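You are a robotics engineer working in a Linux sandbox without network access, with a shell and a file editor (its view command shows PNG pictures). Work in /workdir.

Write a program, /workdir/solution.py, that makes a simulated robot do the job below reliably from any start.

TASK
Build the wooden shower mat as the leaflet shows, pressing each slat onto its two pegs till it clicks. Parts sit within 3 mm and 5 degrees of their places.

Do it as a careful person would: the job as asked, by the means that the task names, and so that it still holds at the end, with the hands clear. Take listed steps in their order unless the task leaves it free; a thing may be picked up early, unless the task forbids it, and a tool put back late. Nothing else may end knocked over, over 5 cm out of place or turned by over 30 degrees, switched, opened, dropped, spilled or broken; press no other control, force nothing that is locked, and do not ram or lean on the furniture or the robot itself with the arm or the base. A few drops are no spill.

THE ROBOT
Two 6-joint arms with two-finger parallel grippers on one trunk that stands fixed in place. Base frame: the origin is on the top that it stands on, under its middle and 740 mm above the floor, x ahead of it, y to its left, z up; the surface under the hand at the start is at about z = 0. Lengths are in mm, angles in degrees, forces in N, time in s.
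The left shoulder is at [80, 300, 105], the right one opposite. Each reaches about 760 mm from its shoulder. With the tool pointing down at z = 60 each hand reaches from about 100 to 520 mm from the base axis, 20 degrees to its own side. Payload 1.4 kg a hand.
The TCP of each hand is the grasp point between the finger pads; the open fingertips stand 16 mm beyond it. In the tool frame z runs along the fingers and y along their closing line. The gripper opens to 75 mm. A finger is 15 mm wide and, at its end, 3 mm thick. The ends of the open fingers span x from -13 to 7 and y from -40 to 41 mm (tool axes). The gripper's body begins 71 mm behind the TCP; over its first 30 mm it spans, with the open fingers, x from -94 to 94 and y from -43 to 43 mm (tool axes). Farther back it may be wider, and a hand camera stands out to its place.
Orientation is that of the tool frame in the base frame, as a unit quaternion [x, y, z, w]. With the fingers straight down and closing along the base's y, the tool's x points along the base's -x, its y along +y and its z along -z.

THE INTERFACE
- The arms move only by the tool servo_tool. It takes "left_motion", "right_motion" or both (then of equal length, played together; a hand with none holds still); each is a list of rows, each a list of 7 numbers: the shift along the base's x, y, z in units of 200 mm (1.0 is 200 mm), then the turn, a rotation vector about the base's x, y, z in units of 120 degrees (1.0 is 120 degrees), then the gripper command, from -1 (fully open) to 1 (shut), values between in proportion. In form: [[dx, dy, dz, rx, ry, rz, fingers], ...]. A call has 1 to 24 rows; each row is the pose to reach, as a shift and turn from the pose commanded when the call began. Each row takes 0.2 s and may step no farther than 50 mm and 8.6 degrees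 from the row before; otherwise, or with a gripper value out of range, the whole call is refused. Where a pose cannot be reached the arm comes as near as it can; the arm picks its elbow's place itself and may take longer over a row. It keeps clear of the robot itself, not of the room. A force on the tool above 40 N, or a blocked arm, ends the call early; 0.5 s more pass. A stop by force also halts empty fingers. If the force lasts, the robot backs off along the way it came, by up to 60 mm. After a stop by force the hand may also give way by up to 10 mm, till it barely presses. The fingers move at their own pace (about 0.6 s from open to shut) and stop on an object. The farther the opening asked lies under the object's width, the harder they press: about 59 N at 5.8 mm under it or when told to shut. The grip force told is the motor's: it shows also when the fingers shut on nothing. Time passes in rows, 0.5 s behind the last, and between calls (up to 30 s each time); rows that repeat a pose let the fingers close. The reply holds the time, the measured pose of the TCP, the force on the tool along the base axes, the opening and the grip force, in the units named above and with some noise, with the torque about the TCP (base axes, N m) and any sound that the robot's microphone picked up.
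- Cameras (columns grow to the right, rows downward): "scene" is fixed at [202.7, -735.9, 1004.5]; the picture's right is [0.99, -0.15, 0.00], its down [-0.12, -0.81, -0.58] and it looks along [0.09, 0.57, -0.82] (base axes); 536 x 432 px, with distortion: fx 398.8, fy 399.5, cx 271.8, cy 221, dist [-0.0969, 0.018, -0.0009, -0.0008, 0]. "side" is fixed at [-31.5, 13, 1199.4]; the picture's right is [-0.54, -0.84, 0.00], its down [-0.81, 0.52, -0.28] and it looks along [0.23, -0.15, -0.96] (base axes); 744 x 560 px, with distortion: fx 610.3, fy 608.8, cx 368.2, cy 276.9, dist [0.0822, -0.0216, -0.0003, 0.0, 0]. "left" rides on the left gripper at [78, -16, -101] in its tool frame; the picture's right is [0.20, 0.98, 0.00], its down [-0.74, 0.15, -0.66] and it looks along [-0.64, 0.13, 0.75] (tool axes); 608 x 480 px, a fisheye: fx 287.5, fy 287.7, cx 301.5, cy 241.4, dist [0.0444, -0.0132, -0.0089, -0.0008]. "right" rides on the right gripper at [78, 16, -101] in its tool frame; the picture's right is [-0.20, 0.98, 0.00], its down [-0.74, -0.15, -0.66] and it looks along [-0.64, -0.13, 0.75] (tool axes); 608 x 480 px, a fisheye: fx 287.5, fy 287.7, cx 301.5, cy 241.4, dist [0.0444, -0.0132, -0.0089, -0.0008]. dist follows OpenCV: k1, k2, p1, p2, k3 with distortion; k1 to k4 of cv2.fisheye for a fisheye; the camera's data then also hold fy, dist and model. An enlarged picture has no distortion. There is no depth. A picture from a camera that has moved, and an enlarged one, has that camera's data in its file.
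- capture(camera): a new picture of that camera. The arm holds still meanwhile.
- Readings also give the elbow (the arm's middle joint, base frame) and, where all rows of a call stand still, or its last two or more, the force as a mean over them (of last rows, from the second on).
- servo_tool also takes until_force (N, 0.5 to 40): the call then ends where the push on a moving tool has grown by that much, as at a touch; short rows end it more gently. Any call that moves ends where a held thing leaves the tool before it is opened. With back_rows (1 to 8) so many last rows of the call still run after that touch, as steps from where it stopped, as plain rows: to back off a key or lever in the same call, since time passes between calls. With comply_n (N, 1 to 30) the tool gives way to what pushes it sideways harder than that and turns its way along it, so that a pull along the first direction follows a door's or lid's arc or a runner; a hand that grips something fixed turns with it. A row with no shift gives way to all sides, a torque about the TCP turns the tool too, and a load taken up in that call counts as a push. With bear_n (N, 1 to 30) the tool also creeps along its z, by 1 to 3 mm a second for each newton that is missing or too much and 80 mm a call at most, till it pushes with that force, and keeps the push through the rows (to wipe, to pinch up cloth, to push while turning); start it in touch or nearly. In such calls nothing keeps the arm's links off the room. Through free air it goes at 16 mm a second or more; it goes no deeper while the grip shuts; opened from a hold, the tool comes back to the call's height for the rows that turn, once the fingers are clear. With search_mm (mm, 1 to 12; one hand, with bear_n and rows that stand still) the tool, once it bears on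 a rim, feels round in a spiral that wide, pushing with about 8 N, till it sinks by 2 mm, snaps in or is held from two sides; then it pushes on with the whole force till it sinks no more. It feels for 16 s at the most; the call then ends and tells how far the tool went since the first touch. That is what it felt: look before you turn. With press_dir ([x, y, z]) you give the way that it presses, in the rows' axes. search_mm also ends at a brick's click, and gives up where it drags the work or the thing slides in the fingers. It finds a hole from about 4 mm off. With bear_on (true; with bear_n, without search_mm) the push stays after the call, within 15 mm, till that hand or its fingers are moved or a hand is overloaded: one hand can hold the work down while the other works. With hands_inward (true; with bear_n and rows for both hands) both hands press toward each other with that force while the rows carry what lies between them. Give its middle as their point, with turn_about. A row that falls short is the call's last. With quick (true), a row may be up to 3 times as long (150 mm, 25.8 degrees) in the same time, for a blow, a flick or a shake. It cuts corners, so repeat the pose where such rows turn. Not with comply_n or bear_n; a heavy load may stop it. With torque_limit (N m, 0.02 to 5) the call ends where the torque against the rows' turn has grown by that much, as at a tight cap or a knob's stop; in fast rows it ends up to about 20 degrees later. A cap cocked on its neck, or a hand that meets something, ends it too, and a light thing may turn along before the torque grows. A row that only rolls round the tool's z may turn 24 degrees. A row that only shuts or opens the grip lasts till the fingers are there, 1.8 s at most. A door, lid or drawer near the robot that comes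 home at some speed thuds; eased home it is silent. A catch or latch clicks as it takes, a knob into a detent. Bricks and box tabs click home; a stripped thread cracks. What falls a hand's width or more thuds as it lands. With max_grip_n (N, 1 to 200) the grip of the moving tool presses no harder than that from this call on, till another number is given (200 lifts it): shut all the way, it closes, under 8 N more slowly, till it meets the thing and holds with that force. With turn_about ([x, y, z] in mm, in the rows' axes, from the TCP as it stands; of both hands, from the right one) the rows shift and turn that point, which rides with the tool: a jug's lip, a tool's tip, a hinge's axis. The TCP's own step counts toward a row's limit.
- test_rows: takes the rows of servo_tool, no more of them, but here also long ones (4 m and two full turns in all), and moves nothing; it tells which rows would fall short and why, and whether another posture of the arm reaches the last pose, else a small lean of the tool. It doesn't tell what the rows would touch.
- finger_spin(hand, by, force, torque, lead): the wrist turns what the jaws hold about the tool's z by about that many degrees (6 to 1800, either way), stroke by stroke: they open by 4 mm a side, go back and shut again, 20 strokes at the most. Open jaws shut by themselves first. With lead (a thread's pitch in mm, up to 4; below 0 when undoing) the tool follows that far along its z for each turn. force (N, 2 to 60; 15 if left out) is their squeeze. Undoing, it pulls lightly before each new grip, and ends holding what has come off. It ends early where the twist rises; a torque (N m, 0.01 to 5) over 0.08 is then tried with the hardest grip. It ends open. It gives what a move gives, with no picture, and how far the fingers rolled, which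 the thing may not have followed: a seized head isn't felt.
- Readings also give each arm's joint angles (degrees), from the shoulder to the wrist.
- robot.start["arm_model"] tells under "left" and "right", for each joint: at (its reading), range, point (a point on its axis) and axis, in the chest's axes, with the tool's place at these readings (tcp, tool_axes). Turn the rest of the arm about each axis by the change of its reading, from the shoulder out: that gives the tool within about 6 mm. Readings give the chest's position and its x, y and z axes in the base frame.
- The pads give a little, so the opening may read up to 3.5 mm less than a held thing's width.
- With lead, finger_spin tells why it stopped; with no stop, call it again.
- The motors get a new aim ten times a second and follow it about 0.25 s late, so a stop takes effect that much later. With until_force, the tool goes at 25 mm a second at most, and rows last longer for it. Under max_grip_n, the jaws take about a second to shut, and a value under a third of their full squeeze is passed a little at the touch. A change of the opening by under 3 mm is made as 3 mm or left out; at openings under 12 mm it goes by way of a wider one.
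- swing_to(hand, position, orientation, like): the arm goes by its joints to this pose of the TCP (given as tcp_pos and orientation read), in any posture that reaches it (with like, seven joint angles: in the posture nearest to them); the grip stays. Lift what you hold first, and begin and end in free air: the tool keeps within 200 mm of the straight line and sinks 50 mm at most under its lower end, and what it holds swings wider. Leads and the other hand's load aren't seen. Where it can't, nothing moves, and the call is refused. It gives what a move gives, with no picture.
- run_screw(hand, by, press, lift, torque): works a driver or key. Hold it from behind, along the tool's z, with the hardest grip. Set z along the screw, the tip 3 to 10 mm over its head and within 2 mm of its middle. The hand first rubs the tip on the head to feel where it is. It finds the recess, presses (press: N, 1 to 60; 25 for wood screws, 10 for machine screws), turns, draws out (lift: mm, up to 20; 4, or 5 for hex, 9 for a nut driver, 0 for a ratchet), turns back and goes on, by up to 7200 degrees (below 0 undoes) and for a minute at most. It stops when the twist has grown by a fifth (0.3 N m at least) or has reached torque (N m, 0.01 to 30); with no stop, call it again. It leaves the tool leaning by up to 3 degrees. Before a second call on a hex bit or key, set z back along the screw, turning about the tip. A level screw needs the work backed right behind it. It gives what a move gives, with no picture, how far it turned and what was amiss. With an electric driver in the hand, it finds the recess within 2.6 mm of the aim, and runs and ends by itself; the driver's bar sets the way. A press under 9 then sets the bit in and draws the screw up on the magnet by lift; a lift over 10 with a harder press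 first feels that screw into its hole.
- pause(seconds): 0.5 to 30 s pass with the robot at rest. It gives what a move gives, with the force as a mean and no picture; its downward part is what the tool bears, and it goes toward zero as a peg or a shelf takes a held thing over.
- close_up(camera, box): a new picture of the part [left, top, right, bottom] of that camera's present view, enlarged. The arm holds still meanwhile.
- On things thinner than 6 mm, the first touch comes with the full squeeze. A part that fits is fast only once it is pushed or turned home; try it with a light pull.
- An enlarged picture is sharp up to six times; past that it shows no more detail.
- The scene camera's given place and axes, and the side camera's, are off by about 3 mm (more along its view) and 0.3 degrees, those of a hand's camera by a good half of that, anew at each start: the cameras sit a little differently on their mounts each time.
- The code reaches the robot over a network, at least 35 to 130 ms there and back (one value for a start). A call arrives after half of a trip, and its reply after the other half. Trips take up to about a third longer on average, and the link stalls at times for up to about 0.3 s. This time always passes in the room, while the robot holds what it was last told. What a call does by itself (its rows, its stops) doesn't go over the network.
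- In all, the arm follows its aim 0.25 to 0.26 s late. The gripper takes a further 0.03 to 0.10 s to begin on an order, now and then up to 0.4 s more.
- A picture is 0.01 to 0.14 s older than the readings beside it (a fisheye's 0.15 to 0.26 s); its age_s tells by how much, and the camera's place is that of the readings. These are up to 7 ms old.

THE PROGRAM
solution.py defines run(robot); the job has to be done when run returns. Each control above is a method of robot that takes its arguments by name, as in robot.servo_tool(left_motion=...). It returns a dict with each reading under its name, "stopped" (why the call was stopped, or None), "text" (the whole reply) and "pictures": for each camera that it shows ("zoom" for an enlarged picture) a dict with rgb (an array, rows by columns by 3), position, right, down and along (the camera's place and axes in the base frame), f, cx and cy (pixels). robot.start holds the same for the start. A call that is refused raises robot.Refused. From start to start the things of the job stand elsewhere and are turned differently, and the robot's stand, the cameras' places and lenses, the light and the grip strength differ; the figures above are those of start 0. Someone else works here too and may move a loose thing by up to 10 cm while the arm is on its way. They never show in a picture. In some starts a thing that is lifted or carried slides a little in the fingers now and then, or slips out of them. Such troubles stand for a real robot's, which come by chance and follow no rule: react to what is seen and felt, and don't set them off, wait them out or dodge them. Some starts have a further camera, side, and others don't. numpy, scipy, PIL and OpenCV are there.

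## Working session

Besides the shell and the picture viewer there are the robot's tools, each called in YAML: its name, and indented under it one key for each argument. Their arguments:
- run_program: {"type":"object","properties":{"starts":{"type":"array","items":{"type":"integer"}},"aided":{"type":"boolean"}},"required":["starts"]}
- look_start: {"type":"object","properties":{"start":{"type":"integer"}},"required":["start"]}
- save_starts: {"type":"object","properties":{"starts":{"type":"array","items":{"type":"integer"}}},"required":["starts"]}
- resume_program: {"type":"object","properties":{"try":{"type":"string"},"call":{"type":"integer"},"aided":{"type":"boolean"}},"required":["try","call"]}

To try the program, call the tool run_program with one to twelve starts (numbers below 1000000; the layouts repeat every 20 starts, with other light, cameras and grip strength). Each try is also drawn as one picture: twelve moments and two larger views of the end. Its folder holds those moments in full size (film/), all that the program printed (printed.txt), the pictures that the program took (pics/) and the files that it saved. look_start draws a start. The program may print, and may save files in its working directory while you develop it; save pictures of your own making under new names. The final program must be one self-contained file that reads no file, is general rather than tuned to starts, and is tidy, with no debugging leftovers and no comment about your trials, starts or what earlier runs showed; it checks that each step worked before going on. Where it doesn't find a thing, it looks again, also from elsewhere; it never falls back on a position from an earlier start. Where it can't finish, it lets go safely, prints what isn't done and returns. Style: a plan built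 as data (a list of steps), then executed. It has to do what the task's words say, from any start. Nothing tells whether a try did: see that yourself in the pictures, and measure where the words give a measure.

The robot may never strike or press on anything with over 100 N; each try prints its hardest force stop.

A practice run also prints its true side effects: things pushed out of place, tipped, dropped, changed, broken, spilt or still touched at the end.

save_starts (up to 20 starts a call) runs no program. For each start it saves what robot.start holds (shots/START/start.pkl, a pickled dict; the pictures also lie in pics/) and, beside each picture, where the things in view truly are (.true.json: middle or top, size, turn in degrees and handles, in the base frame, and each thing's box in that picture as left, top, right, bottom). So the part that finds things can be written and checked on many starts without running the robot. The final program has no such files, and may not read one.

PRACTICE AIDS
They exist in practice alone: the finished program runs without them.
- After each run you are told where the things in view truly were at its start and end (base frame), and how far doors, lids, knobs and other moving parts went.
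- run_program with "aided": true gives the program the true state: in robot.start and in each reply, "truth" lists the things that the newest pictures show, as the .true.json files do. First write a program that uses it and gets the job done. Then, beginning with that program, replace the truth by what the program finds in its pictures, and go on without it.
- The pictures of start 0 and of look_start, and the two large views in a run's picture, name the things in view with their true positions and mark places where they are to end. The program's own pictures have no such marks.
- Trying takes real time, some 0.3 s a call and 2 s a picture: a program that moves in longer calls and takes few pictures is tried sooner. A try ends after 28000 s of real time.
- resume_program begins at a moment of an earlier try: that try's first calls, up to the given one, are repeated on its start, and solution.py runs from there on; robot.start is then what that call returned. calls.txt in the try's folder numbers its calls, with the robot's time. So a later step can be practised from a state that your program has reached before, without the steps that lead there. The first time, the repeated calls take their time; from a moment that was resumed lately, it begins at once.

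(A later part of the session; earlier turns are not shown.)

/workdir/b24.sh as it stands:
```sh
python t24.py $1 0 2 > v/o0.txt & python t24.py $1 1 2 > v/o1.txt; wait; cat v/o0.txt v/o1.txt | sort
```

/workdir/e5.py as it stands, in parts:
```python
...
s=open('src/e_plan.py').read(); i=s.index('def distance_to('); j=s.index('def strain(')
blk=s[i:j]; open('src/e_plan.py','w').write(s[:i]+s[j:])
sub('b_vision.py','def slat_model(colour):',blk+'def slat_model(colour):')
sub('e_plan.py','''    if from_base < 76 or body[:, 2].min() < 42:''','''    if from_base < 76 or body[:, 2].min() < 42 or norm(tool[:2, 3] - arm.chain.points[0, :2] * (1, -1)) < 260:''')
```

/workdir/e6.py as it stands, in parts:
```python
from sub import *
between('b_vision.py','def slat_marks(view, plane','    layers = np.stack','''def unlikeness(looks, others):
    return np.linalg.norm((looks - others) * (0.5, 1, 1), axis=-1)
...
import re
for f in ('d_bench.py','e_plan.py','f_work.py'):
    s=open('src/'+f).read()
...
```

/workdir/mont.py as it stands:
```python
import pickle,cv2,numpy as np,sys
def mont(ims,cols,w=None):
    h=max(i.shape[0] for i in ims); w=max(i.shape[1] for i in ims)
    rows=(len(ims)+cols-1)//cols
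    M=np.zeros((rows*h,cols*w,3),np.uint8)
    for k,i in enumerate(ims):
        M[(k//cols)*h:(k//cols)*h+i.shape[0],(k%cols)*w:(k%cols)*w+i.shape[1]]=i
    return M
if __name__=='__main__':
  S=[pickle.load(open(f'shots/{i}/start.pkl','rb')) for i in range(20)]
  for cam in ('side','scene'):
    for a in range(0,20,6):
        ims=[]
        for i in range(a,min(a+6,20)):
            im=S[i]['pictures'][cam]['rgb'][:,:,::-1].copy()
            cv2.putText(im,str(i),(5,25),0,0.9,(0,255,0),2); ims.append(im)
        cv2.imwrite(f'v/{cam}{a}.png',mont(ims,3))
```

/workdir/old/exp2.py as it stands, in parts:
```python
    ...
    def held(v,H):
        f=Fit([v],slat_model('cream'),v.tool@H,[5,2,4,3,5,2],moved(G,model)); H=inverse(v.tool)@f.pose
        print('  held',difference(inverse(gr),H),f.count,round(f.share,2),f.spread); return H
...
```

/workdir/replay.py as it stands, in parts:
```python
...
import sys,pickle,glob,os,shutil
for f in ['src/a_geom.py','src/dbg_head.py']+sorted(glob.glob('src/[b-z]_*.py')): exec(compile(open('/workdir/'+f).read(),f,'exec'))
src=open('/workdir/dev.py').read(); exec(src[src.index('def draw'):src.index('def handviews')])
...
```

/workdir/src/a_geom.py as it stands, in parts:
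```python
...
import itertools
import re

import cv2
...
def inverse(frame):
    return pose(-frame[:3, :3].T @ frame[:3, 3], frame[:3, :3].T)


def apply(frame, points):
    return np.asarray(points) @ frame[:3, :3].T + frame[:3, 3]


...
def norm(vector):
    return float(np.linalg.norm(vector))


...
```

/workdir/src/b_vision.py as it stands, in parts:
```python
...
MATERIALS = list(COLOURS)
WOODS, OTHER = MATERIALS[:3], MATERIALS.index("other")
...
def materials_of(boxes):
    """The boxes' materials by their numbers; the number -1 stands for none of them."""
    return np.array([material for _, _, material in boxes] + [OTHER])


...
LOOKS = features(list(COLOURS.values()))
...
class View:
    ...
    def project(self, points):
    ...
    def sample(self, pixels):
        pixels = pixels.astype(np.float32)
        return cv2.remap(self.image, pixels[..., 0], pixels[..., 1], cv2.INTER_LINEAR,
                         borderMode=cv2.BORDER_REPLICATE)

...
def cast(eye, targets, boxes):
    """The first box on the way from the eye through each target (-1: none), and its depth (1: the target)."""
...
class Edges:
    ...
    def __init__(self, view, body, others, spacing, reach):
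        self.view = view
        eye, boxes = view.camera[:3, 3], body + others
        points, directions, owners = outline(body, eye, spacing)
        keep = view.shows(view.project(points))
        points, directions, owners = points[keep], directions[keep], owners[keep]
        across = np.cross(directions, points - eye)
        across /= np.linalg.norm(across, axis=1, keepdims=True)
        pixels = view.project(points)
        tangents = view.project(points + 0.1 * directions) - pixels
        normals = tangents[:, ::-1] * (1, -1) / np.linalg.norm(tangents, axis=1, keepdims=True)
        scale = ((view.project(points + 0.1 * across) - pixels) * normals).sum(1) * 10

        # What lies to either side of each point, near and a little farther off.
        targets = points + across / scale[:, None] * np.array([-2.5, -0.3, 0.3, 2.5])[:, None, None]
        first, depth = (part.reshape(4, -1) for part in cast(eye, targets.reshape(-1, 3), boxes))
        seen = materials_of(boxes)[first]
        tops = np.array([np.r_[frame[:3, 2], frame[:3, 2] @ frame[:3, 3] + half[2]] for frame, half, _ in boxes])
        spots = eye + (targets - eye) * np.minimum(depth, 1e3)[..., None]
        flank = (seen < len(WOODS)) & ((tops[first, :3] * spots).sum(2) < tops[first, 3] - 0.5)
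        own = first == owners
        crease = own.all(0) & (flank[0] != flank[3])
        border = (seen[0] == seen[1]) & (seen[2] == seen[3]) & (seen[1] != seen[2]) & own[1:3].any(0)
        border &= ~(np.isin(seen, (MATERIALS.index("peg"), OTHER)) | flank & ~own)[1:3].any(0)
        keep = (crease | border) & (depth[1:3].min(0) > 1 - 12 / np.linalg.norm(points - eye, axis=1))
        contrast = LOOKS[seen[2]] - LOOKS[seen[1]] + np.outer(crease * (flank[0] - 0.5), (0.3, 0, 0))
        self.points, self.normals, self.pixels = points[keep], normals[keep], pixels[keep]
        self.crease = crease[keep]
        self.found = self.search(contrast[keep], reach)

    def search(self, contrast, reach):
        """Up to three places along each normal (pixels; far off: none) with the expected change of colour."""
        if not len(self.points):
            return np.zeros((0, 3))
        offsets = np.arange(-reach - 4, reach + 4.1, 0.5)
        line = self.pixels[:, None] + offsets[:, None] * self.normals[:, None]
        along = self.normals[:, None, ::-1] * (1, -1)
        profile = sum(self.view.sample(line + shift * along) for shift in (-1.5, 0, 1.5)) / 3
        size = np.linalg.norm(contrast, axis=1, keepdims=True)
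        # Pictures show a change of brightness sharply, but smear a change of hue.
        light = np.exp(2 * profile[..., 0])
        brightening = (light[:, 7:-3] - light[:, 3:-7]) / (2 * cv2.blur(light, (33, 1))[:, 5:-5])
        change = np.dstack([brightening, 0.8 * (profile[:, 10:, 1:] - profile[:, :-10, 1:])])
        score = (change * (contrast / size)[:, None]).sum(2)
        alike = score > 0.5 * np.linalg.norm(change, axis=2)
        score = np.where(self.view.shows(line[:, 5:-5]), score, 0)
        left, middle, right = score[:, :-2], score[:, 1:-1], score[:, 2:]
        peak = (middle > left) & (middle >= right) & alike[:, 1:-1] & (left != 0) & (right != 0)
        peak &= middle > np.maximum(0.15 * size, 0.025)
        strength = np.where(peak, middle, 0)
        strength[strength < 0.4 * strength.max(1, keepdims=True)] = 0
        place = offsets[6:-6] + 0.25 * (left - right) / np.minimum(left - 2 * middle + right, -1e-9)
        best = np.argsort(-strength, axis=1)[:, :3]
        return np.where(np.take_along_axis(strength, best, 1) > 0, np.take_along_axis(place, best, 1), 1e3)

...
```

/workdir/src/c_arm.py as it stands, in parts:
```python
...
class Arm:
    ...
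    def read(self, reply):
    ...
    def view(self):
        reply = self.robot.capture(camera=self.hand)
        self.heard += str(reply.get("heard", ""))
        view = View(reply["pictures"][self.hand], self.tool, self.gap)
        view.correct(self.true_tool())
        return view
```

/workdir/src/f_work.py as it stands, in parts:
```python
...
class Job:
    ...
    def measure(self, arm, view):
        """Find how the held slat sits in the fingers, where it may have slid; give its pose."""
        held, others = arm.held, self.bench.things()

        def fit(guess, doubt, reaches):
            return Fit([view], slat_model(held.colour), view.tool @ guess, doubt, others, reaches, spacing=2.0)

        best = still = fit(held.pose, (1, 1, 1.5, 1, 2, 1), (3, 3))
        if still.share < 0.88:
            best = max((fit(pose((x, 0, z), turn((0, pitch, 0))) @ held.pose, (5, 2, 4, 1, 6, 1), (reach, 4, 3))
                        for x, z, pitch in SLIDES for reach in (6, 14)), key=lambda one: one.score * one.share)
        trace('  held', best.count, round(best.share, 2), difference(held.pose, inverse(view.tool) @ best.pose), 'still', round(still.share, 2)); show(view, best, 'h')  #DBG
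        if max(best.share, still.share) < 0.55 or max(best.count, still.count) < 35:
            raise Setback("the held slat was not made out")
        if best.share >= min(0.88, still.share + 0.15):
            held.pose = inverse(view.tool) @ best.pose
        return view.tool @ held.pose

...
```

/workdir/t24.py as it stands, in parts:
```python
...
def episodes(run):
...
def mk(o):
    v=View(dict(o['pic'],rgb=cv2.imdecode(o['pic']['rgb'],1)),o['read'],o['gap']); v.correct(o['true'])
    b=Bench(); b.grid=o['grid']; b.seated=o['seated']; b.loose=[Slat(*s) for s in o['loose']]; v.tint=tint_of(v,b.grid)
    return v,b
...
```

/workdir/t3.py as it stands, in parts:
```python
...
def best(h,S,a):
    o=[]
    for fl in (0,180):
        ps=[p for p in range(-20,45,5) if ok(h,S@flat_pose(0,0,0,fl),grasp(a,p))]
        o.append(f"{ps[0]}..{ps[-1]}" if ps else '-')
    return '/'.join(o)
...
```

```bash
cd /workdir; cat > t25.py <<'E'
"""profiles across the far end of held slats: python t25.py run call ..."""
import sys; A=sys.argv[1:]; sys.argv=['x','src']; exec(open('t24.py').read().split('if __name__')[0])
ims=[]
for run,call in zip(A[::2],A[1::2]):
    ep=[e for e in episodes('013_start'+run) if any(o['n']==int(call) for o in e)][0]; o=[o for o in ep if o['n']==int(call)][0]
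    v,b=mk(o); ref=ep[1]['held'][1]; F=v.tool@ref; s=np.sign(ref[0,0])
    px=v.project(apply(F,[(s*70,y,8) for y in np.linspace(-10,10,9)])); inn=v.project(apply(F,[(s*69,y,8) for y in np.linspace(-10,10,9)])); nrm=(px-inn)/np.linalg.norm(px-inn,axis=1,keepdims=True)
    off=np.arange(-8,19,1.5); prof=v.sample(px[:,None]+off[:,None]*nrm[:,None]).mean(0)-v.tint
    print(run,call,o['held'][0]); print((prof.T*100).round().astype(int))
    c=px.mean(0).astype(int); y0=max(c[1]-50,0); ims.append(cv2.resize(v.rgb[y0:y0+110,c[0]-80:c[0]+80,::-1],None,fx=3,fy=3,interpolation=cv2.INTER_CUBIC))
from mont import mont
cv2.imwrite('v/a.png',mont(ims,3)); print(LOOKS[:5]*100)
E
python t25.py 20 179 20 315 38 461 22 458 22 377 29 451
```

```text
20 179 orange
[[236 236 237 237 236 228 217 207 202 200 201 205 224 242 248 249 250 250]
 [ 73  72  72  72  70  66  56  43  33  32  34  35  32  28  27  27  27  27]
 [ 54  54  53  53  51  50  48  45  44  45  46  49  44  38  38  38  38  38]]
20 315 orange
[[232 232 232 232 232 228 220 219 219 219 218 218 218 218 218 218 218 218]
 [ 66  65  65  65  64  63  58  48  45  45  44  43  43  42  42  42  41  41]
 [ 39  39  39  39  40  39  36  30  29  29  29  28  28  28  28  28  27  27]]
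38 461 brown
[[209 209 209 209 209 205 182 160 171 189 194 197 201 207 224 243 248 250]
 [ 24  23  23  23  23  21  22  16  10  11  13  12  11  11   9   5   5   5]
 [ 17  17  17  17  17  16  17  19  25  29  33  32  31  31  29  26  27  27]]
22 458 brown
[[190 190 190 191 193 193 191 184 178 178 178 178 178 178 179 178 178 177]
 [ 41  41  40  40  40  40  40  42  40  39  39  39  39  39  38  38  37  36]
 [ 21  20  20  20  20  21  23  26  29  29  29  28  28  28  27  28  28  27]]
22 377 brown
[[200 201 200 199 207 216 218 219 219 220 220 220 220 221 221 221 221 221]
 [ 12  11  11   9   1  -6  -7  -7  -6  -6  -7  -7  -7  -8  -8  -8  -8  -9]
 [ -4  -3  -2   0   2   2   3   3   3   3   3   3   3   3   3   3   3   2]]
29 451 brown
[[188 188 189 191 193 191 184 180 180 181 181 182 182 182 182 181 181 181]
 [ 40  40  41  41  41  42  43  42  41  40  40  40  39  38  38  38  37  36]
 [ 21  21  20  20  22  23  26  27  27  27  28  28  29  29  29  28  27  26]]
[[253.5  26.2  33.6]
 [231.   79.5  57.4]
 [205.6  51.9  18.9]
 [244.7  -3.3   7.5]
 [207.9   0.    0. ]]
```

View /workdir/v/a.png

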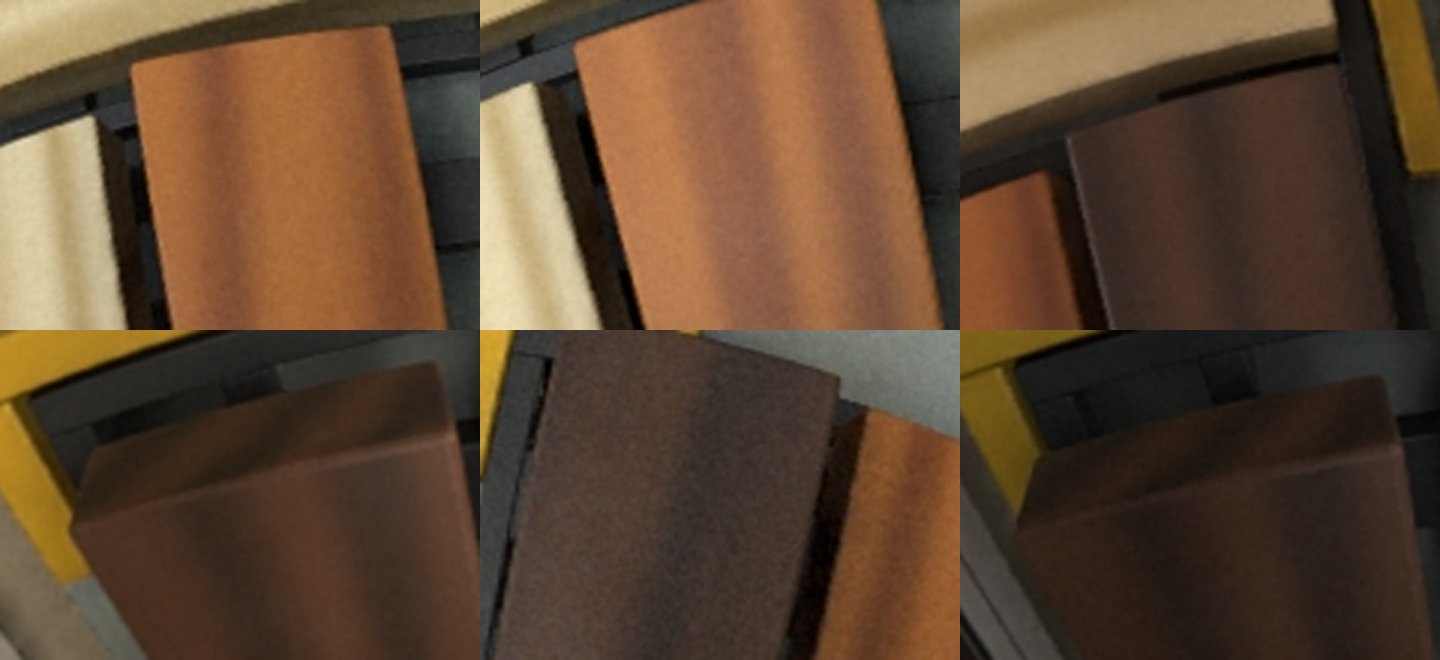

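```bash
cd /workdir; rm -rf var; cp -r src var; python - <<'E'
def sub(f,a,b):
    f='/workdir/var/'+f; s=open(f).read(); assert s.count(a)==1,(f,a,s.count(a)); open(f,'w').write(s.replace(a,b))
sub('a_geom.py','import re\n','import re,os\nV=os.environ.get("V","")\n')
sub('b_vision.py','''        border &= ~(np.isin(seen, (MATERIALS.index("peg"), OTHER)) | flank & ~own)[1:3].any(0)
''','''        border &= ~(np.isin(seen, (MATERIALS.index("peg"), OTHER)) | flank & ~own & ("F" not in V))[1:3].any(0)
''')
sub('b_vision.py','''        self.points, self.normals, self.pixels = points''','''        if "F" in V: contrast[:, 0] -= 0.5 * ((flank & ~own)[2] * 1.0 - (flank & ~own)[1])
        if "X" in V and len(body) == 1:
            t2 = points + across / scale[:, None] * np.array([-5, -2.5, 0, 2.5, 5])[:, None, None]
            f2, d2 = (part.reshape(5, -1) for part in cast(eye, t2.reshape(-1, 3), others))
            s2 = eye + (t2 - eye) * np.minimum(d2, 1e3)[..., None]
            fl2 = (materials_of(others)[f2] < 3) & ((tops[f2 + 1, :3] * s2).sum(2) < tops[f2 + 1, 3] - 0.5)
            tp2 = (materials_of(others)[f2] < 3) & ~fl2
            keep &= crease | ~(fl2.any(0) & tp2.any(0))
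        self.points, self.normals, self.pixels = points''')
sub('b_vision.py','''        alike = score > 0.5 * np.linalg.norm(change, axis=2)
''','''        alike = score > 0.5 * np.linalg.norm(change, axis=2)
        if "H" in V:
            hue = np.linalg.norm(contrast[:, 1:], axis=1, keepdims=True)
            alike &= (hue < 0.25) | ((change[..., 1:] * contrast[:, None, 1:]).sum(2) > 0.15 * hue ** 2)
''')
sub('f_work.py','''        if best.share >= min(0.88, still.share + 0.15):
''','''        if "C" in V and best is not still:
            if best.score > 1.2 * still.score + 3 and best.count > still.count + 5: held.pose = inverse(view.tool) @ best.pose
            elif "S" in V and still.share > 0.7: held.pose = inverse(view.tool) @ still.pose
        elif best.share >= min(0.88, still.share + 0.15):
''')
sub('f_work.py','(5, 2, 4, 1, 6, 1)','(5, 2, 4, 5 if "R" in V else 1, 6, 1)')
E
for v in C CR CRS FCRS XCRS HCRS FHCRS; do echo "== $v"; V=$v bash b24.sh var | cut -c1-150 | grep -v -E '^(20 cre 98|22 cre|32 cre|38 ora 272|20 ora 514|32 bro 383)'; done
```

```text
== C
20 ora 168:1,-3,3 170:1,-3,3 174:4,-4,1 179:8,-5,-1 184:8,-5,-1 189:8,-5,-0 191:8,-5,-1 197:8,-4,-1 202:7,-4,-1 207:7,-4,-1 209:6,-4,-2 215:6,-3,-2 22
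20 ora 302:1,1,1 304:1,1,1 310:1,1,1 315:1,1,1 320:10,-3,-4 325:10,-3,-4 327:10,-3,-5 330:10,-3,-4 332:10,-3,-4 338:10,-3,-4 343:10,-3,-4 345:10,-3,-4
20 ora 547:0,3,2 549:0,2,1 556:0,0,1 560:0,0,0 562:0,0,0 568:-0,-0,0 570:0,0,0 final [ 0.7 -1.2  3.8]
22 bro 367:1,2,3 370:1,3,2 377:1,3,2 379:1,-1,-0 382:1,-1,-0 385:1,-1,-0 387:0,0,0 final [ 0.3 -0.7  4.6]
29 ora 239:-2,1,0 242:-3,2,1 249:-3,2,1 253:-3,2,1 255:0,1,0 261:-0,1,-0 266:-0,1,-0 269:-0,1,-0 271:0,0,0 final [-0.6  0.3  2. ]
32 bro 349:0,4,3 352:0,4,3 358:0,4,3 360:0,0,0 362:0,0,0 final [-0.2  0.2  5.1]
32 ora 258:-2,1,-0 262:-0,2,0 265:-0,1,-0 268:0,0,0 270:0,0,0 final [-0.1 -0.   1. ]
38 bro 338:0,1,-0 340:0,3,4 347:0,3,4 352:0,0,1 354:0,0,0 final [-0.6 -0.4  2. ]
38 bro 449:-2,-1,3 451:-2,-1,3 458:-1,-1,1 461:6,-2,-2 464:0,0,-1 468:0,0,-1 470:-0,0,-0 473:-0,0,-0 475:0,0,0 final [ 1.5 -0.7  1.2]
38 ora 301:0,3,1 303:0,2,2 310:0,1,1 315:0,1,1 317:0,0,0 final [-0.4 -1.   3.3]
dev rms [2.93, 0.44, 1.72, 0.73, 0.83, 0.37] median [0.18, 0.14, 0.3, 0.06, 0.26, 0.08] final rms [0.61, 0.44, 1.84, 1.18, 0.95, 0.26] 31
dev rms [4.5, 0.36, 1.45, 0.15, 2.01, 0.17] median [0.21, 0.16, 0.32, 0.05, 0.23, 0.05] final rms [0.48, 0.51, 2.45, 0.95, 0.93, 0.23] 30
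== CR
20 ora 168:1,-2,2 170:1,-2,3 174:1,-2,3 179:6,-5,1 184:6,-5,1 189:6,-5,0 191:7,-5,-0 197:6,-4,-0 202:6,-3,-1 207:6,-4,-0 209:6,-4,-1 215:6,-3,-1 220:5
20 ora 302:1,1,1 304:1,1,1 310:1,1,1 315:1,1,1 320:10,-3,-4 325:10,-3,-4 327:10,-3,-4 330:10,-3,-4 332:10,-3,-4 338:10,-3,-4 343:10,-3,-4 345:10,-3,-4
20 ora 547:0,3,2 549:0,2,1 556:0,0,1 560:0,0,0 562:0,0,0 568:-0,-0,0 570:0,0,0 final [ 0.7 -1.2  3.8]
22 bro 367:1,2,3 370:1,2,2 377:1,2,2 379:1,-1,-0 382:1,-1,-0 385:1,-1,-0 387:0,0,0 final [ 0.3 -0.6  4.2]
29 ora 239:-2,1,0 242:-3,1,1 249:-3,1,1 253:-3,1,1 255:0,1,0 261:-0,1,-1 266:-0,1,-1 269:-0,1,-1 271:0,0,0 final [-0.5  0.5  1.6]
32 bro 349:0,4,3 352:0,4,3 358:0,4,3 360:0,0,0 362:0,0,0 final [-0.3  0.1  5. ]
32 ora 258:-2,0,-0 262:-0,2,0 265:-0,1,-1 268:0,0,-0 270:0,0,0 final [-0.1  0.3  0.3]
38 bro 449:-2,-1,3 451:-2,-1,3 458:-1,-1,1 461:6,-2,-2 464:0,0,-0 468:0,0,-0 470:-0,0,-0 473:-0,0,-0 475:0,0,0 final [ 1.5 -0.7  1.2]
38 ora 301:0,3,1 303:0,2,2 310:0,1,1 315:0,1,1 317:0,0,0 final [-0.4 -1.   3.3]
dev rms [2.44, 0.32, 1.54, 1.44, 0.71, 0.78] median [0.21, 0.14, 0.37, 0.09, 0.29, 0.09] final rms [0.56, 0.5, 1.89, 1.34, 1.03, 0.27] 31
dev rms [4.46, 0.37, 1.44, 0.32, 1.92, 0.16] median [0.19, 0.15, 0.29, 0.07, 0.23, 0.09] final rms [0.47, 0.51, 2.41, 1.23, 0.94, 0.24] 30
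== CRS
20 ora 168:1,-2,2 170:1,-2,3 174:2,-3,4 179:6,-5,1 184:6,-5,1 189:6,-5,0 191:7,-5,-0 197:6,-4,-0 202:6,-3,-1 207:6,-4,-0 209:6,-4,-1 215:6,-3,-1 220:5
20 ora 302:1,1,1 304:1,1,1 310:1,1,1 315:1,1,1 320:10,-3,-4 325:10,-3,-4 327:10,-3,-4 330:10,-3,-4 332:10,-3,-4 338:10,-3,-4 343:10,-3,-4 345:10,-3,-4
20 ora 547:0,3,2 549:0,2,1 556:0,0,1 560:0,0,0 562:0,0,0 568:-0,-0,0 570:0,0,0 final [ 0.7 -1.2  3.8]
22 bro 367:1,3,4 370:0,3,3 377:0,3,3 379:0,-0,1 382:1,-1,1 385:1,-2,-0 387:0,0,0 final [ 0.2 -0.6  5.2]
29 ora 239:-2,1,0 242:-3,1,1 249:-3,1,1 253:-3,1,1 255:0,1,0 261:-0,1,-1 266:-0,1,-1 269:-0,1,-1 271:0,0,0 final [-0.5  0.5  1.6]
32 bro 349:0,4,4 352:0,4,4 358:0,4,4 360:-0,0,1 362:0,0,0 final [0.  0.2 5.1]
32 bro 417:1,2,1 419:-0,2,2 426:0,2,2 429:-0,2,2 431:0,0,0 final [0.4 0.7 2. ]
32 ora 258:-2,0,-0 262:-0,2,0 265:-0,1,-1 268:0,0,-0 270:0,0,0 final [-0.1  0.3  0.3]
38 bro 449:-1,-1,3 451:-1,-1,3 458:-1,-1,1 461:6,-2,-3 464:1,0,-1 468:0,0,-0 470:0,0,-0 473:-0,0,-0 475:0,0,0 final [ 1.3 -0.7  1.1]
38 ora 301:0,3,1 303:0,2,2 310:0,1,1 315:0,1,1 317:0,0,0 final [-0.4 -1.   3.3]
dev rms [2.46, 0.32, 1.56, 1.43, 0.73, 0.78] median [0.23, 0.14, 0.39, 0.1, 0.29, 0.1] final rms [0.54, 0.5, 1.91, 1.33, 1.04, 0.26] 31
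dev rms [4.46, 0.37, 1.46, 0.35, 1.96, 0.16] median [0.22, 0.15, 0.31, 0.08, 0.31, 0.11] final rms [0.44, 0.52, 2.51, 1.26, 1.05, 0.27] 30
== FCRS
20 ora 168:1,-2,3 170:1,-2,4 174:1,-3,4 179:1,-3,5 184:1,-3,5 189:0,-3,5 191:-0,-3,5 197:1,-5,0 202:1,-5,0 207:1,-6,0 209:1,-6,-0 215:1,-6,-0 220:1,-5
20 ora 302:1,1,1 304:1,1,1 310:1,0,1 315:1,0,1 320:1,0,1 325:1,-1,3 327:0,-1,3 330:0,-1,3 332:1,-1,3 338:1,-2,4 343:0,-2,4 345:1,-2,4 351:0,-2,4 356:1
20 ora 547:0,2,2 549:0,2,1 556:0,1,1 560:0,1,0 562:0,0,0 568:-0,-0,0 570:0,0,0 final [ 0.7 -1.2  3.7]
22 bro 367:2,1,1 370:1,1,0 377:1,1,0 379:1,1,1 382:1,1,1 385:1,1,1 387:0,0,0 final [ 0.4 -0.6  3.1]
22 bro 444:-0,1,1 447:-0,1,0 454:-1,-2,-1 456:-1,-2,-1 458:-1,-3,-2 460:-1,-3,-2 466:-1,1,0 469:-1,2,0 471:0,0,0 final [0.2 0.1 0.2]
22 ora 246:2,2,1 249:0,2,2 255:0,2,1 260:0,2,1 265:0,2,1 267:0,2,1 269:0,0,0 final [ 0.2 -0.2  2.9]
29 ora 239:-1,2,2 242:-2,3,2 249:-2,3,3 253:-2,3,3 255:1,2,2 261:1,2,2 266:0,2,1 269:0,2,2 271:0,0,0 final [-0.1  0.1  3.3]
32 ora 258:-2,-0,-0 262:-0,2,0 265:-0,1,-1 268:0,0,-1 270:0,0,0 final [-0.1  0.3  0.2]
38 bro 376:-0,4,5 378:-1,5,5 383:-1,5,5 386:-1,5,5 388:-1,5,5 393:-1,5,5 395:0,0,0 final [0.1 0.8 7.7]
38 bro 449:-1,-1,3 451:-1,-1,3 458:-1,-1,1 461:5,-3,-0 464:1,0,-1 468:0,0,-0 470:0,0,-0 473:-0,0,-0 475:0,0,0 final [ 1.3 -0.7  1.1]
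38 ora 301:0,3,1 303:0,2,2 310:0,1,1 315:0,1,1 317:0,0,0 final [-0.4 -1.   3.3]
dev rms [0.76, 0.32, 2.07, 0.79, 1.69, 0.51] median [0.21, 0.16, 0.39, 0.09, 0.33, 0.07] final rms [0.51, 0.45, 2.35, 1.29, 1.07, 0.27] 31
dev rms [1.97, 0.46, 1.03, 0.61, 1.64, 0.2] median [0.26, 0.16, 0.26, 0.08, 0.3, 0.11] final rms [0.49, 0.51, 2.19, 1.27, 1.06, 0.26] 30
== XCRS
20 ora 168:1,-2,2 170:1,-2,3 174:1,-3,4 179:6,-5,1 184:6,-5,1 189:6,-5,0 191:7,-5,0 197:6,-4,-0 202:6,-3,-0 207:6,-4,-0 209:6,-4,-1 215:6,-4,-1 220:6,
20 ora 302:1,1,1 304:1,1,1 310:1,1,1 315:1,1,1 320:10,-3,-4 325:10,-3,-4 327:10,-3,-4 330:10,-3,-4 332:10,-3,-4 338:10,-3,-4 343:10,-3,-4 345:10,-3,-4
20 ora 547:0,3,2 549:0,2,1 556:0,1,1 560:0,0,0 562:0,0,0 568:-0,-0,0 570:0,0,0 final [ 0.7 -1.2  3.7]
22 bro 367:1,2,3 370:1,2,2 377:1,2,2 379:1,-1,-0 382:1,-1,0 385:1,-1,0 387:0,0,0 final [ 0.3 -0.6  4.3]
22 bro 444:0,1,1 447:-0,1,1 454:0,1,1 456:0,0,1 458:-1,-3,-1 460:-1,-3,-1 466:-0,1,1 469:-0,1,1 471:0,0,0 final [0.5 0.2 0.5]
29 ora 239:-2,1,0 242:-3,1,1 249:-3,1,1 253:-3,1,1 255:0,1,0 261:-0,1,-1 266:-0,1,-1 269:-0,1,-1 271:0,0,0 final [-0.5  0.5  1.6]
32 ora 258:-2,0,-0 262:-0,3,0 265:-0,0,-0 268:0,-0,0 270:0,0,0 final [-0.1  0.1  0.7]
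38 bro 376:-0,2,3 378:-1,3,3 383:-1,3,3 386:-1,3,3 388:-1,3,3 393:-1,3,3 395:0,0,0 final [0.2 0.9 5.8]
38 bro 449:-2,-1,3 451:-2,-1,3 458:-1,-1,1 461:-1,-0,2 464:-1,0,1 468:-1,0,0 470:-0,0,0 473:0,0,-0 475:0,0,0 final [ 1.7 -0.7  1.3]
38 ora 301:0,3,1 303:0,2,2 310:0,1,1 315:0,1,1 317:0,0,0 final [-0.4 -1.   3.3]
dev rms [2.43, 0.28, 1.65, 1.86, 0.82, 0.94] median [0.24, 0.12, 0.39, 0.1, 0.28, 0.1] final rms [0.56, 0.48, 2.07, 1.45, 0.95, 0.27] 31
dev rms [4.46, 0.41, 1.45, 0.44, 1.92, 0.19] median [0.22, 0.17, 0.32, 0.08, 0.35, 0.09] final rms [0.5, 0.53, 2.28, 1.56, 1.0, 0.28] 30
== HCRS
20 ora 168:1,-2,2 170:1,-2,3 174:1,-3,4 179:6,-5,1 184:6,-5,1 189:6,-5,0 191:7,-5,-0 197:6,-4,-0 202:6,-3,-0 207:6,-4,-0 209:6,-4,-1 215:6,-3,-1 220:6
20 ora 302:1,1,1 304:1,1,1 310:1,1,1 315:1,1,1 320:10,-3,-4 325:10,-3,-4 327:10,-3,-4 330:10,-3,-4 332:10,-3,-4 338:10,-3,-4 343:10,-3,-4 345:10,-3,-4
20 ora 547:0,3,2 549:0,2,1 556:0,0,1 560:0,0,0 562:0,0,0 568:-0,-0,0 570:0,0,0 final [ 0.7 -1.2  3.8]
22 bro 367:1,2,3 370:1,3,2 377:1,3,2 379:1,-1,0 382:1,-2,0 385:1,-1,0 387:0,0,0 final [ 0.3 -0.7  4.4]
29 ora 239:-2,1,0 242:-3,1,1 249:-3,1,1 253:-3,1,1 255:0,1,0 261:-0,1,-1 266:-0,1,-1 269:-0,1,-1 271:0,0,0 final [-0.5  0.5  1.6]
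32 bro 349:0,4,4 352:0,4,4 358:0,4,4 360:-0,0,1 362:0,0,0 final [0.  0.2 5.1]
32 ora 258:-2,0,-0 262:-0,2,0 265:-0,1,-1 268:0,0,-0 270:0,0,0 final [-0.1  0.3  0.3]
38 ora 301:0,3,1 303:0,2,2 310:0,1,1 315:0,1,1 317:0,0,0 final [-0.4 -1.   3.3]
dev rms [2.38, 0.3, 1.57, 1.84, 0.68, 0.95] median [0.23, 0.12, 0.39, 0.09, 0.26, 0.09] final rms [0.54, 0.5, 1.91, 1.33, 1.04, 0.27] 31
dev rms [4.46, 0.37, 1.45, 0.31, 1.94, 0.16] median [0.21, 0.15, 0.3, 0.08, 0.3, 0.11] final rms [0.44, 0.52, 2.45, 1.23, 1.01, 0.27] 30
== FHCRS
20 ora 168:1,-2,3 170:1,-2,4 174:1,-3,4 179:1,-3,5 184:1,-3,5 189:0,-3,5 191:-0,-3,5 197:1,-5,0 202:1,-5,0 207:1,-6,0 209:1,-6,-0 215:1,-6,-0 220:1,-5
20 ora 302:1,1,1 304:1,1,1 310:1,0,1 315:1,0,1 320:1,0,1 325:1,-1,3 327:0,-1,3 330:0,-1,3 332:1,-1,3 338:1,-2,4 343:0,-2,4 345:1,-2,4 351:0,-2,4 356:1
20 ora 547:0,2,2 549:0,2,1 556:0,1,1 560:0,1,0 562:0,0,0 568:-0,-0,0 570:0,0,0 final [ 0.7 -1.2  3.7]
22 bro 367:2,1,1 370:1,1,0 377:1,1,0 379:1,1,1 382:1,1,1 385:1,1,1 387:0,0,0 final [ 0.4 -0.6  3.1]
22 bro 444:-0,1,1 447:-0,1,0 454:-1,-3,-1 456:-1,-2,-1 458:-1,-3,-2 460:-1,-3,-2 466:-0,1,0 469:-0,1,0 471:0,0,0 final [ 0.5 -0.1 -0.1]
22 ora 246:2,2,1 249:0,2,2 255:0,2,1 260:0,2,1 265:0,2,1 267:0,2,1 269:0,0,0 final [ 0.2 -0.3  2.9]
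29 ora 239:-1,2,2 242:-2,3,2 249:-2,3,3 253:-2,3,3 255:1,2,2 261:1,2,2 266:0,2,1 269:0,2,2 271:0,0,0 final [-0.1  0.5  3.3]
32 ora 258:-2,-0,-0 262:-0,2,0 265:-0,1,-1 268:0,0,-1 270:0,0,0 final [-0.1  0.3  0.2]
38 bro 376:0,2,2 378:-0,3,1 383:-0,3,1 386:-0,3,1 388:-0,3,1 393:-0,3,1 395:0,0,0 final [0.8 0.8 5.8]
38 ora 301:0,3,1 303:0,2,2 310:0,1,1 315:0,1,1 317:0,0,0 final [-0.4 -1.   3.3]
dev rms [0.58, 0.31, 1.93, 0.78, 1.47, 0.5] median [0.2, 0.15, 0.39, 0.08, 0.33, 0.06] final rms [0.55, 0.46, 2.17, 1.23, 0.88, 0.27] 31
dev rms [1.96, 0.48, 1.06, 0.5, 1.63, 0.21] median [0.27, 0.15, 0.28, 0.09, 0.29, 0.1] final rms [0.49, 0.51, 2.2, 1.34, 1.07, 0.26] 30
```

```bash
cd /workdir; python - <<'E'
def sub(f,a,b):
    f='/workdir/var/'+f; s=open(f).read(); assert s.count(a)==1,(f,a,s.count(a)); open(f,'w').write(s.replace(a,b))
sub('b_vision.py','''| flank & ~own & ("F" not in V))[1:3].any(0)''','''| flank & ~own & ~(("F" in V) & (ends | ("E" not in V)) & (notbrown | ("N" not in V))))[1:3].any(0)''')
sub('b_vision.py','''        own = first == owners
''','''        own = first == owners
        ends = np.abs((np.array([f[:3, 0] for f, _, _ in boxes])[owners] * directions).sum(1)) < 0.5
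        notbrown = materials_of(boxes)[owners] != 2
''')
E
for v in HCR FEHCR FNHCR FENHCR; do echo "== $v"; V=$v bash b24.sh var | cut -c1-150 | grep -v -E '^(20 cre 98|22 cre|32 cre|38 ora 272|20 ora 514|32 bro 383|32 ora 258|38 ora 301|20 ora 547)'; done
```

```text
== HCR
20 ora 168:1,-2,2 170:1,-2,3 174:1,-2,3 179:6,-5,1 184:6,-5,1 189:6,-5,1 191:6,-5,0 197:6,-4,-0 202:6,-3,-0 207:6,-4,-0 209:6,-4,-1 215:6,-3,-1 220:6,
20 ora 302:1,1,1 304:1,1,1 310:1,1,1 315:1,1,1 320:10,-3,-4 325:10,-3,-4 327:10,-3,-4 330:10,-3,-4 332:10,-3,-4 338:10,-3,-4 343:10,-3,-4 345:10,-3,-4
22 bro 367:1,4,3 370:0,4,2 377:0,4,2 379:0,0,0 382:0,0,0 385:0,0,0 387:0,0,0 final [ 0.2 -0.2  6. ]
29 bro 397:-4,1,-0 400:-4,1,-0 405:-4,1,-0 409:-4,1,-0 411:0,0,0 final [-1.7  0.3  4.1]
29 ora 239:-2,1,0 242:-3,1,1 249:-3,1,1 253:-3,1,1 255:0,1,0 261:-0,1,-1 266:-0,1,-1 269:-0,1,-1 271:0,0,0 final [-0.5  0.5  1.6]
32 bro 349:0,4,3 352:0,4,3 358:0,4,3 360:0,0,0 362:0,0,0 final [-0.3  0.1  5. ]
dev rms [2.49, 0.34, 1.59, 1.86, 0.72, 0.97] median [0.21, 0.12, 0.39, 0.09, 0.27, 0.09] final rms [0.63, 0.49, 1.99, 1.37, 1.02, 0.26] 31
dev rms [4.45, 0.36, 1.46, 0.3, 1.91, 0.15] median [0.17, 0.14, 0.26, 0.07, 0.23, 0.07] final rms [0.47, 0.5, 2.52, 1.22, 0.94, 0.24] 30
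== FEHCR
20 ora 168:1,-2,2 170:1,-2,3 174:1,-2,3 179:1,-2,3 184:1,-2,3 189:1,-2,3 191:1,-2,3 197:1,-2,3 202:6,-3,-0 207:6,-3,-0 209:6,-3,-0 215:6,-3,-0 220:6,-
20 ora 302:1,1,1 304:1,1,1 310:1,1,1 315:1,1,1 320:10,-3,-4 325:10,-3,-4 327:10,-3,-4 330:10,-3,-4 332:10,-3,-4 338:10,-3,-4 343:10,-3,-4 345:10,-3,-4
22 ora 246:2,2,1 249:0,2,2 255:0,2,1 260:-0,2,1 265:0,2,1 267:0,2,1 269:0,0,0 final [ 0.2 -0.2  2.9]
29 ora 239:-1,2,2 242:-2,3,2 249:-2,3,3 253:-2,3,3 255:1,2,2 261:1,2,1 266:0,2,1 269:0,2,1 271:0,0,0 final [-0.1  0.4  3.3]
32 bro 349:0,4,3 352:0,4,3 358:0,4,3 360:0,0,0 362:0,0,0 final [-0.3  0.1  5. ]
38 bro 376:0,2,1 378:-0,3,1 383:-0,3,1 386:-0,3,1 388:-0,3,1 393:-0,3,1 395:0,0,0 final [0.8 0.8 5.8]
dev rms [2.16, 0.38, 1.51, 0.78, 1.03, 0.6] median [0.15, 0.15, 0.35, 0.07, 0.34, 0.07] final rms [0.58, 0.45, 2.17, 1.18, 0.96, 0.26] 31
dev rms [4.41, 0.39, 1.43, 0.34, 1.86, 0.17] median [0.17, 0.12, 0.27, 0.08, 0.31, 0.08] final rms [0.48, 0.5, 2.37, 1.35, 1.03, 0.27] 30
== FNHCR
20 ora 168:1,-2,2 170:1,-2,3 174:1,-2,3 179:1,-2,3 184:1,-2,3 189:1,-2,3 191:1,-2,3 197:1,-2,3 202:6,-3,-1 207:6,-3,-1 209:6,-3,-1 215:6,-3,-1 220:6,-
20 ora 302:1,1,1 304:1,1,1 310:1,0,1 315:1,0,1 320:10,-3,-4 325:10,-3,-4 327:10,-3,-4 330:10,-3,-4 332:10,-3,-4 338:10,-3,-4 343:10,-3,-4 345:10,-3,-4
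22 bro 367:1,4,3 370:0,4,2 377:0,4,2 379:0,0,0 382:0,0,0 385:0,0,0 387:0,0,0 final [ 0.2 -0.2  6. ]
22 ora 246:2,2,1 249:0,2,2 255:0,2,1 260:0,2,1 265:0,2,1 267:0,2,1 269:0,0,0 final [ 0.2 -0.3  2.9]
29 bro 397:-4,1,-0 400:-4,1,-0 405:-4,1,-0 409:-4,1,-0 411:0,0,0 final [-1.7  0.3  4.1]
29 ora 239:-1,2,2 242:-2,3,2 249:-2,3,3 253:-2,3,3 255:1,2,2 261:1,2,2 266:0,2,1 269:0,2,2 271:0,0,0 final [-0.1  0.5  3.3]
32 bro 349:0,4,3 352:0,4,3 358:0,4,3 360:0,0,0 362:0,0,0 final [-0.3  0.1  5. ]
dev rms [2.3, 0.4, 1.41, 0.9, 1.17, 0.62] median [0.17, 0.14, 0.39, 0.08, 0.32, 0.08] final rms [0.63, 0.5, 2.1, 1.36, 1.03, 0.26] 31
dev rms [4.45, 0.35, 1.61, 0.28, 1.75, 0.16] median [0.17, 0.12, 0.24, 0.07, 0.24, 0.07] final rms [0.47, 0.49, 2.52, 1.22, 0.96, 0.23] 30
== FENHCR
20 ora 168:1,-2,2 170:1,-2,3 174:1,-2,3 179:1,-2,3 184:1,-2,3 189:1,-2,3 191:1,-2,3 197:1,-2,3 202:6,-3,-0 207:6,-3,-0 209:6,-3,-0 215:6,-3,-0 220:6,-
20 ora 302:1,1,1 304:1,1,1 310:1,1,1 315:1,1,1 320:10,-3,-4 325:10,-3,-4 327:10,-3,-4 330:10,-3,-4 332:10,-3,-4 338:10,-3,-4 343:10,-3,-4 345:10,-3,-4
22 bro 367:1,4,3 370:0,4,2 377:0,4,2 379:0,0,0 382:0,0,0 385:0,0,0 387:0,0,0 final [ 0.2 -0.2  6. ]
22 ora 246:2,2,1 249:0,2,2 255:0,2,1 260:-0,2,1 265:0,2,1 267:0,2,1 269:0,0,0 final [ 0.2 -0.2  2.9]
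29 bro 397:-4,1,-0 400:-4,1,-0 405:-4,1,-0 409:-4,1,-0 411:0,0,0 final [-1.7  0.3  4.1]
29 ora 239:-1,2,2 242:-2,3,2 249:-2,3,3 253:-2,3,3 255:1,2,2 261:1,2,1 266:0,2,1 269:0,2,1 271:0,0,0 final [-0.1  0.4  3.3]
32 bro 349:0,4,3 352:0,4,3 358:0,4,3 360:0,0,0 362:0,0,0 final [-0.3  0.1  5. ]
dev rms [2.2, 0.41, 1.44, 0.86, 1.02, 0.6] median [0.17, 0.16, 0.4, 0.07, 0.34, 0.09] final rms [0.63, 0.49, 2.11, 1.32, 1.04, 0.26] 31
dev rms [4.41, 0.37, 1.44, 0.3, 1.87, 0.16] median [0.17, 0.12, 0.23, 0.07, 0.26, 0.08] final rms [0.47, 0.5, 2.52, 1.22, 0.95, 0.23] 30
```

```bash
cd /workdir; for v in FHCR; do echo "== $v"; V=$v bash b24.sh var | cut -c1-190 | grep -v -E '^(20 cre 98|22 cre|32 cre|38 ora 272|20 ora 514|32 bro 383|32 ora 258|38 ora 301|20 ora 547)'; done; python -c "
import cv2,numpy as np
a=[cv2.imread(f'v/r/{n}.png')[0:680,380:800] for n in ('304h','310h','315h','320h')]
cv2.imwrite('v/a.png',np.hstack(a))"
```

```text
== FHCR
20 ora 168:1,-2,2 170:1,-2,3 174:1,-2,3 179:1,-2,3 184:1,-2,3 189:1,-2,3 191:1,-2,3 197:1,-2,3 202:6,-3,-1 207:6,-3,-1 209:6,-3,-1 215:6,-3,-1 220:6,-3,-1 222:6,-3,-1 
20 ora 302:1,1,1 304:1,1,1 310:1,0,1 315:1,0,1 320:10,-3,-4 325:10,-3,-4 327:10,-3,-4 330:10,-3,-4 332:10,-3,-4 338:10,-3,-4 343:10,-3,-4 345:10,-3,-4 351:10,-3,-5 356:10,-3,-4 
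22 ora 246:2,2,1 249:0,2,2 255:0,2,1 260:0,2,1 265:0,2,1 267:0,2,1 269:0,0,0 final [ 0.2 -0.3  2.9]
29 ora 239:-1,2,2 242:-2,3,2 249:-2,3,3 253:-2,3,3 255:1,2,2 261:1,2,2 266:0,2,1 269:0,2,2 271:0,0,0 final [-0.1  0.5  3.3]
32 bro 349:0,4,3 352:0,4,3 358:0,4,3 360:0,0,0 362:0,0,0 final [-0.3 -0.1  4.9]
38 bro 376:0,2,2 378:-0,3,1 383:-0,3,1 386:-0,3,1 388:-0,3,1 393:-0,3,1 395:0,0,0 final [0.8 0.8 5.8]
dev rms [2.25, 0.35, 1.48, 0.83, 1.19, 0.61] median [0.15, 0.14, 0.33, 0.06, 0.34, 0.08] final rms [0.58, 0.45, 2.16, 1.23, 0.94, 0.26] 31
dev rms [4.46, 0.38, 1.59, 0.32, 1.74, 0.18] median [0.16, 0.11, 0.21, 0.08, 0.29, 0.06] final rms [0.48, 0.5, 2.29, 1.35, 0.96, 0.27] 30
```

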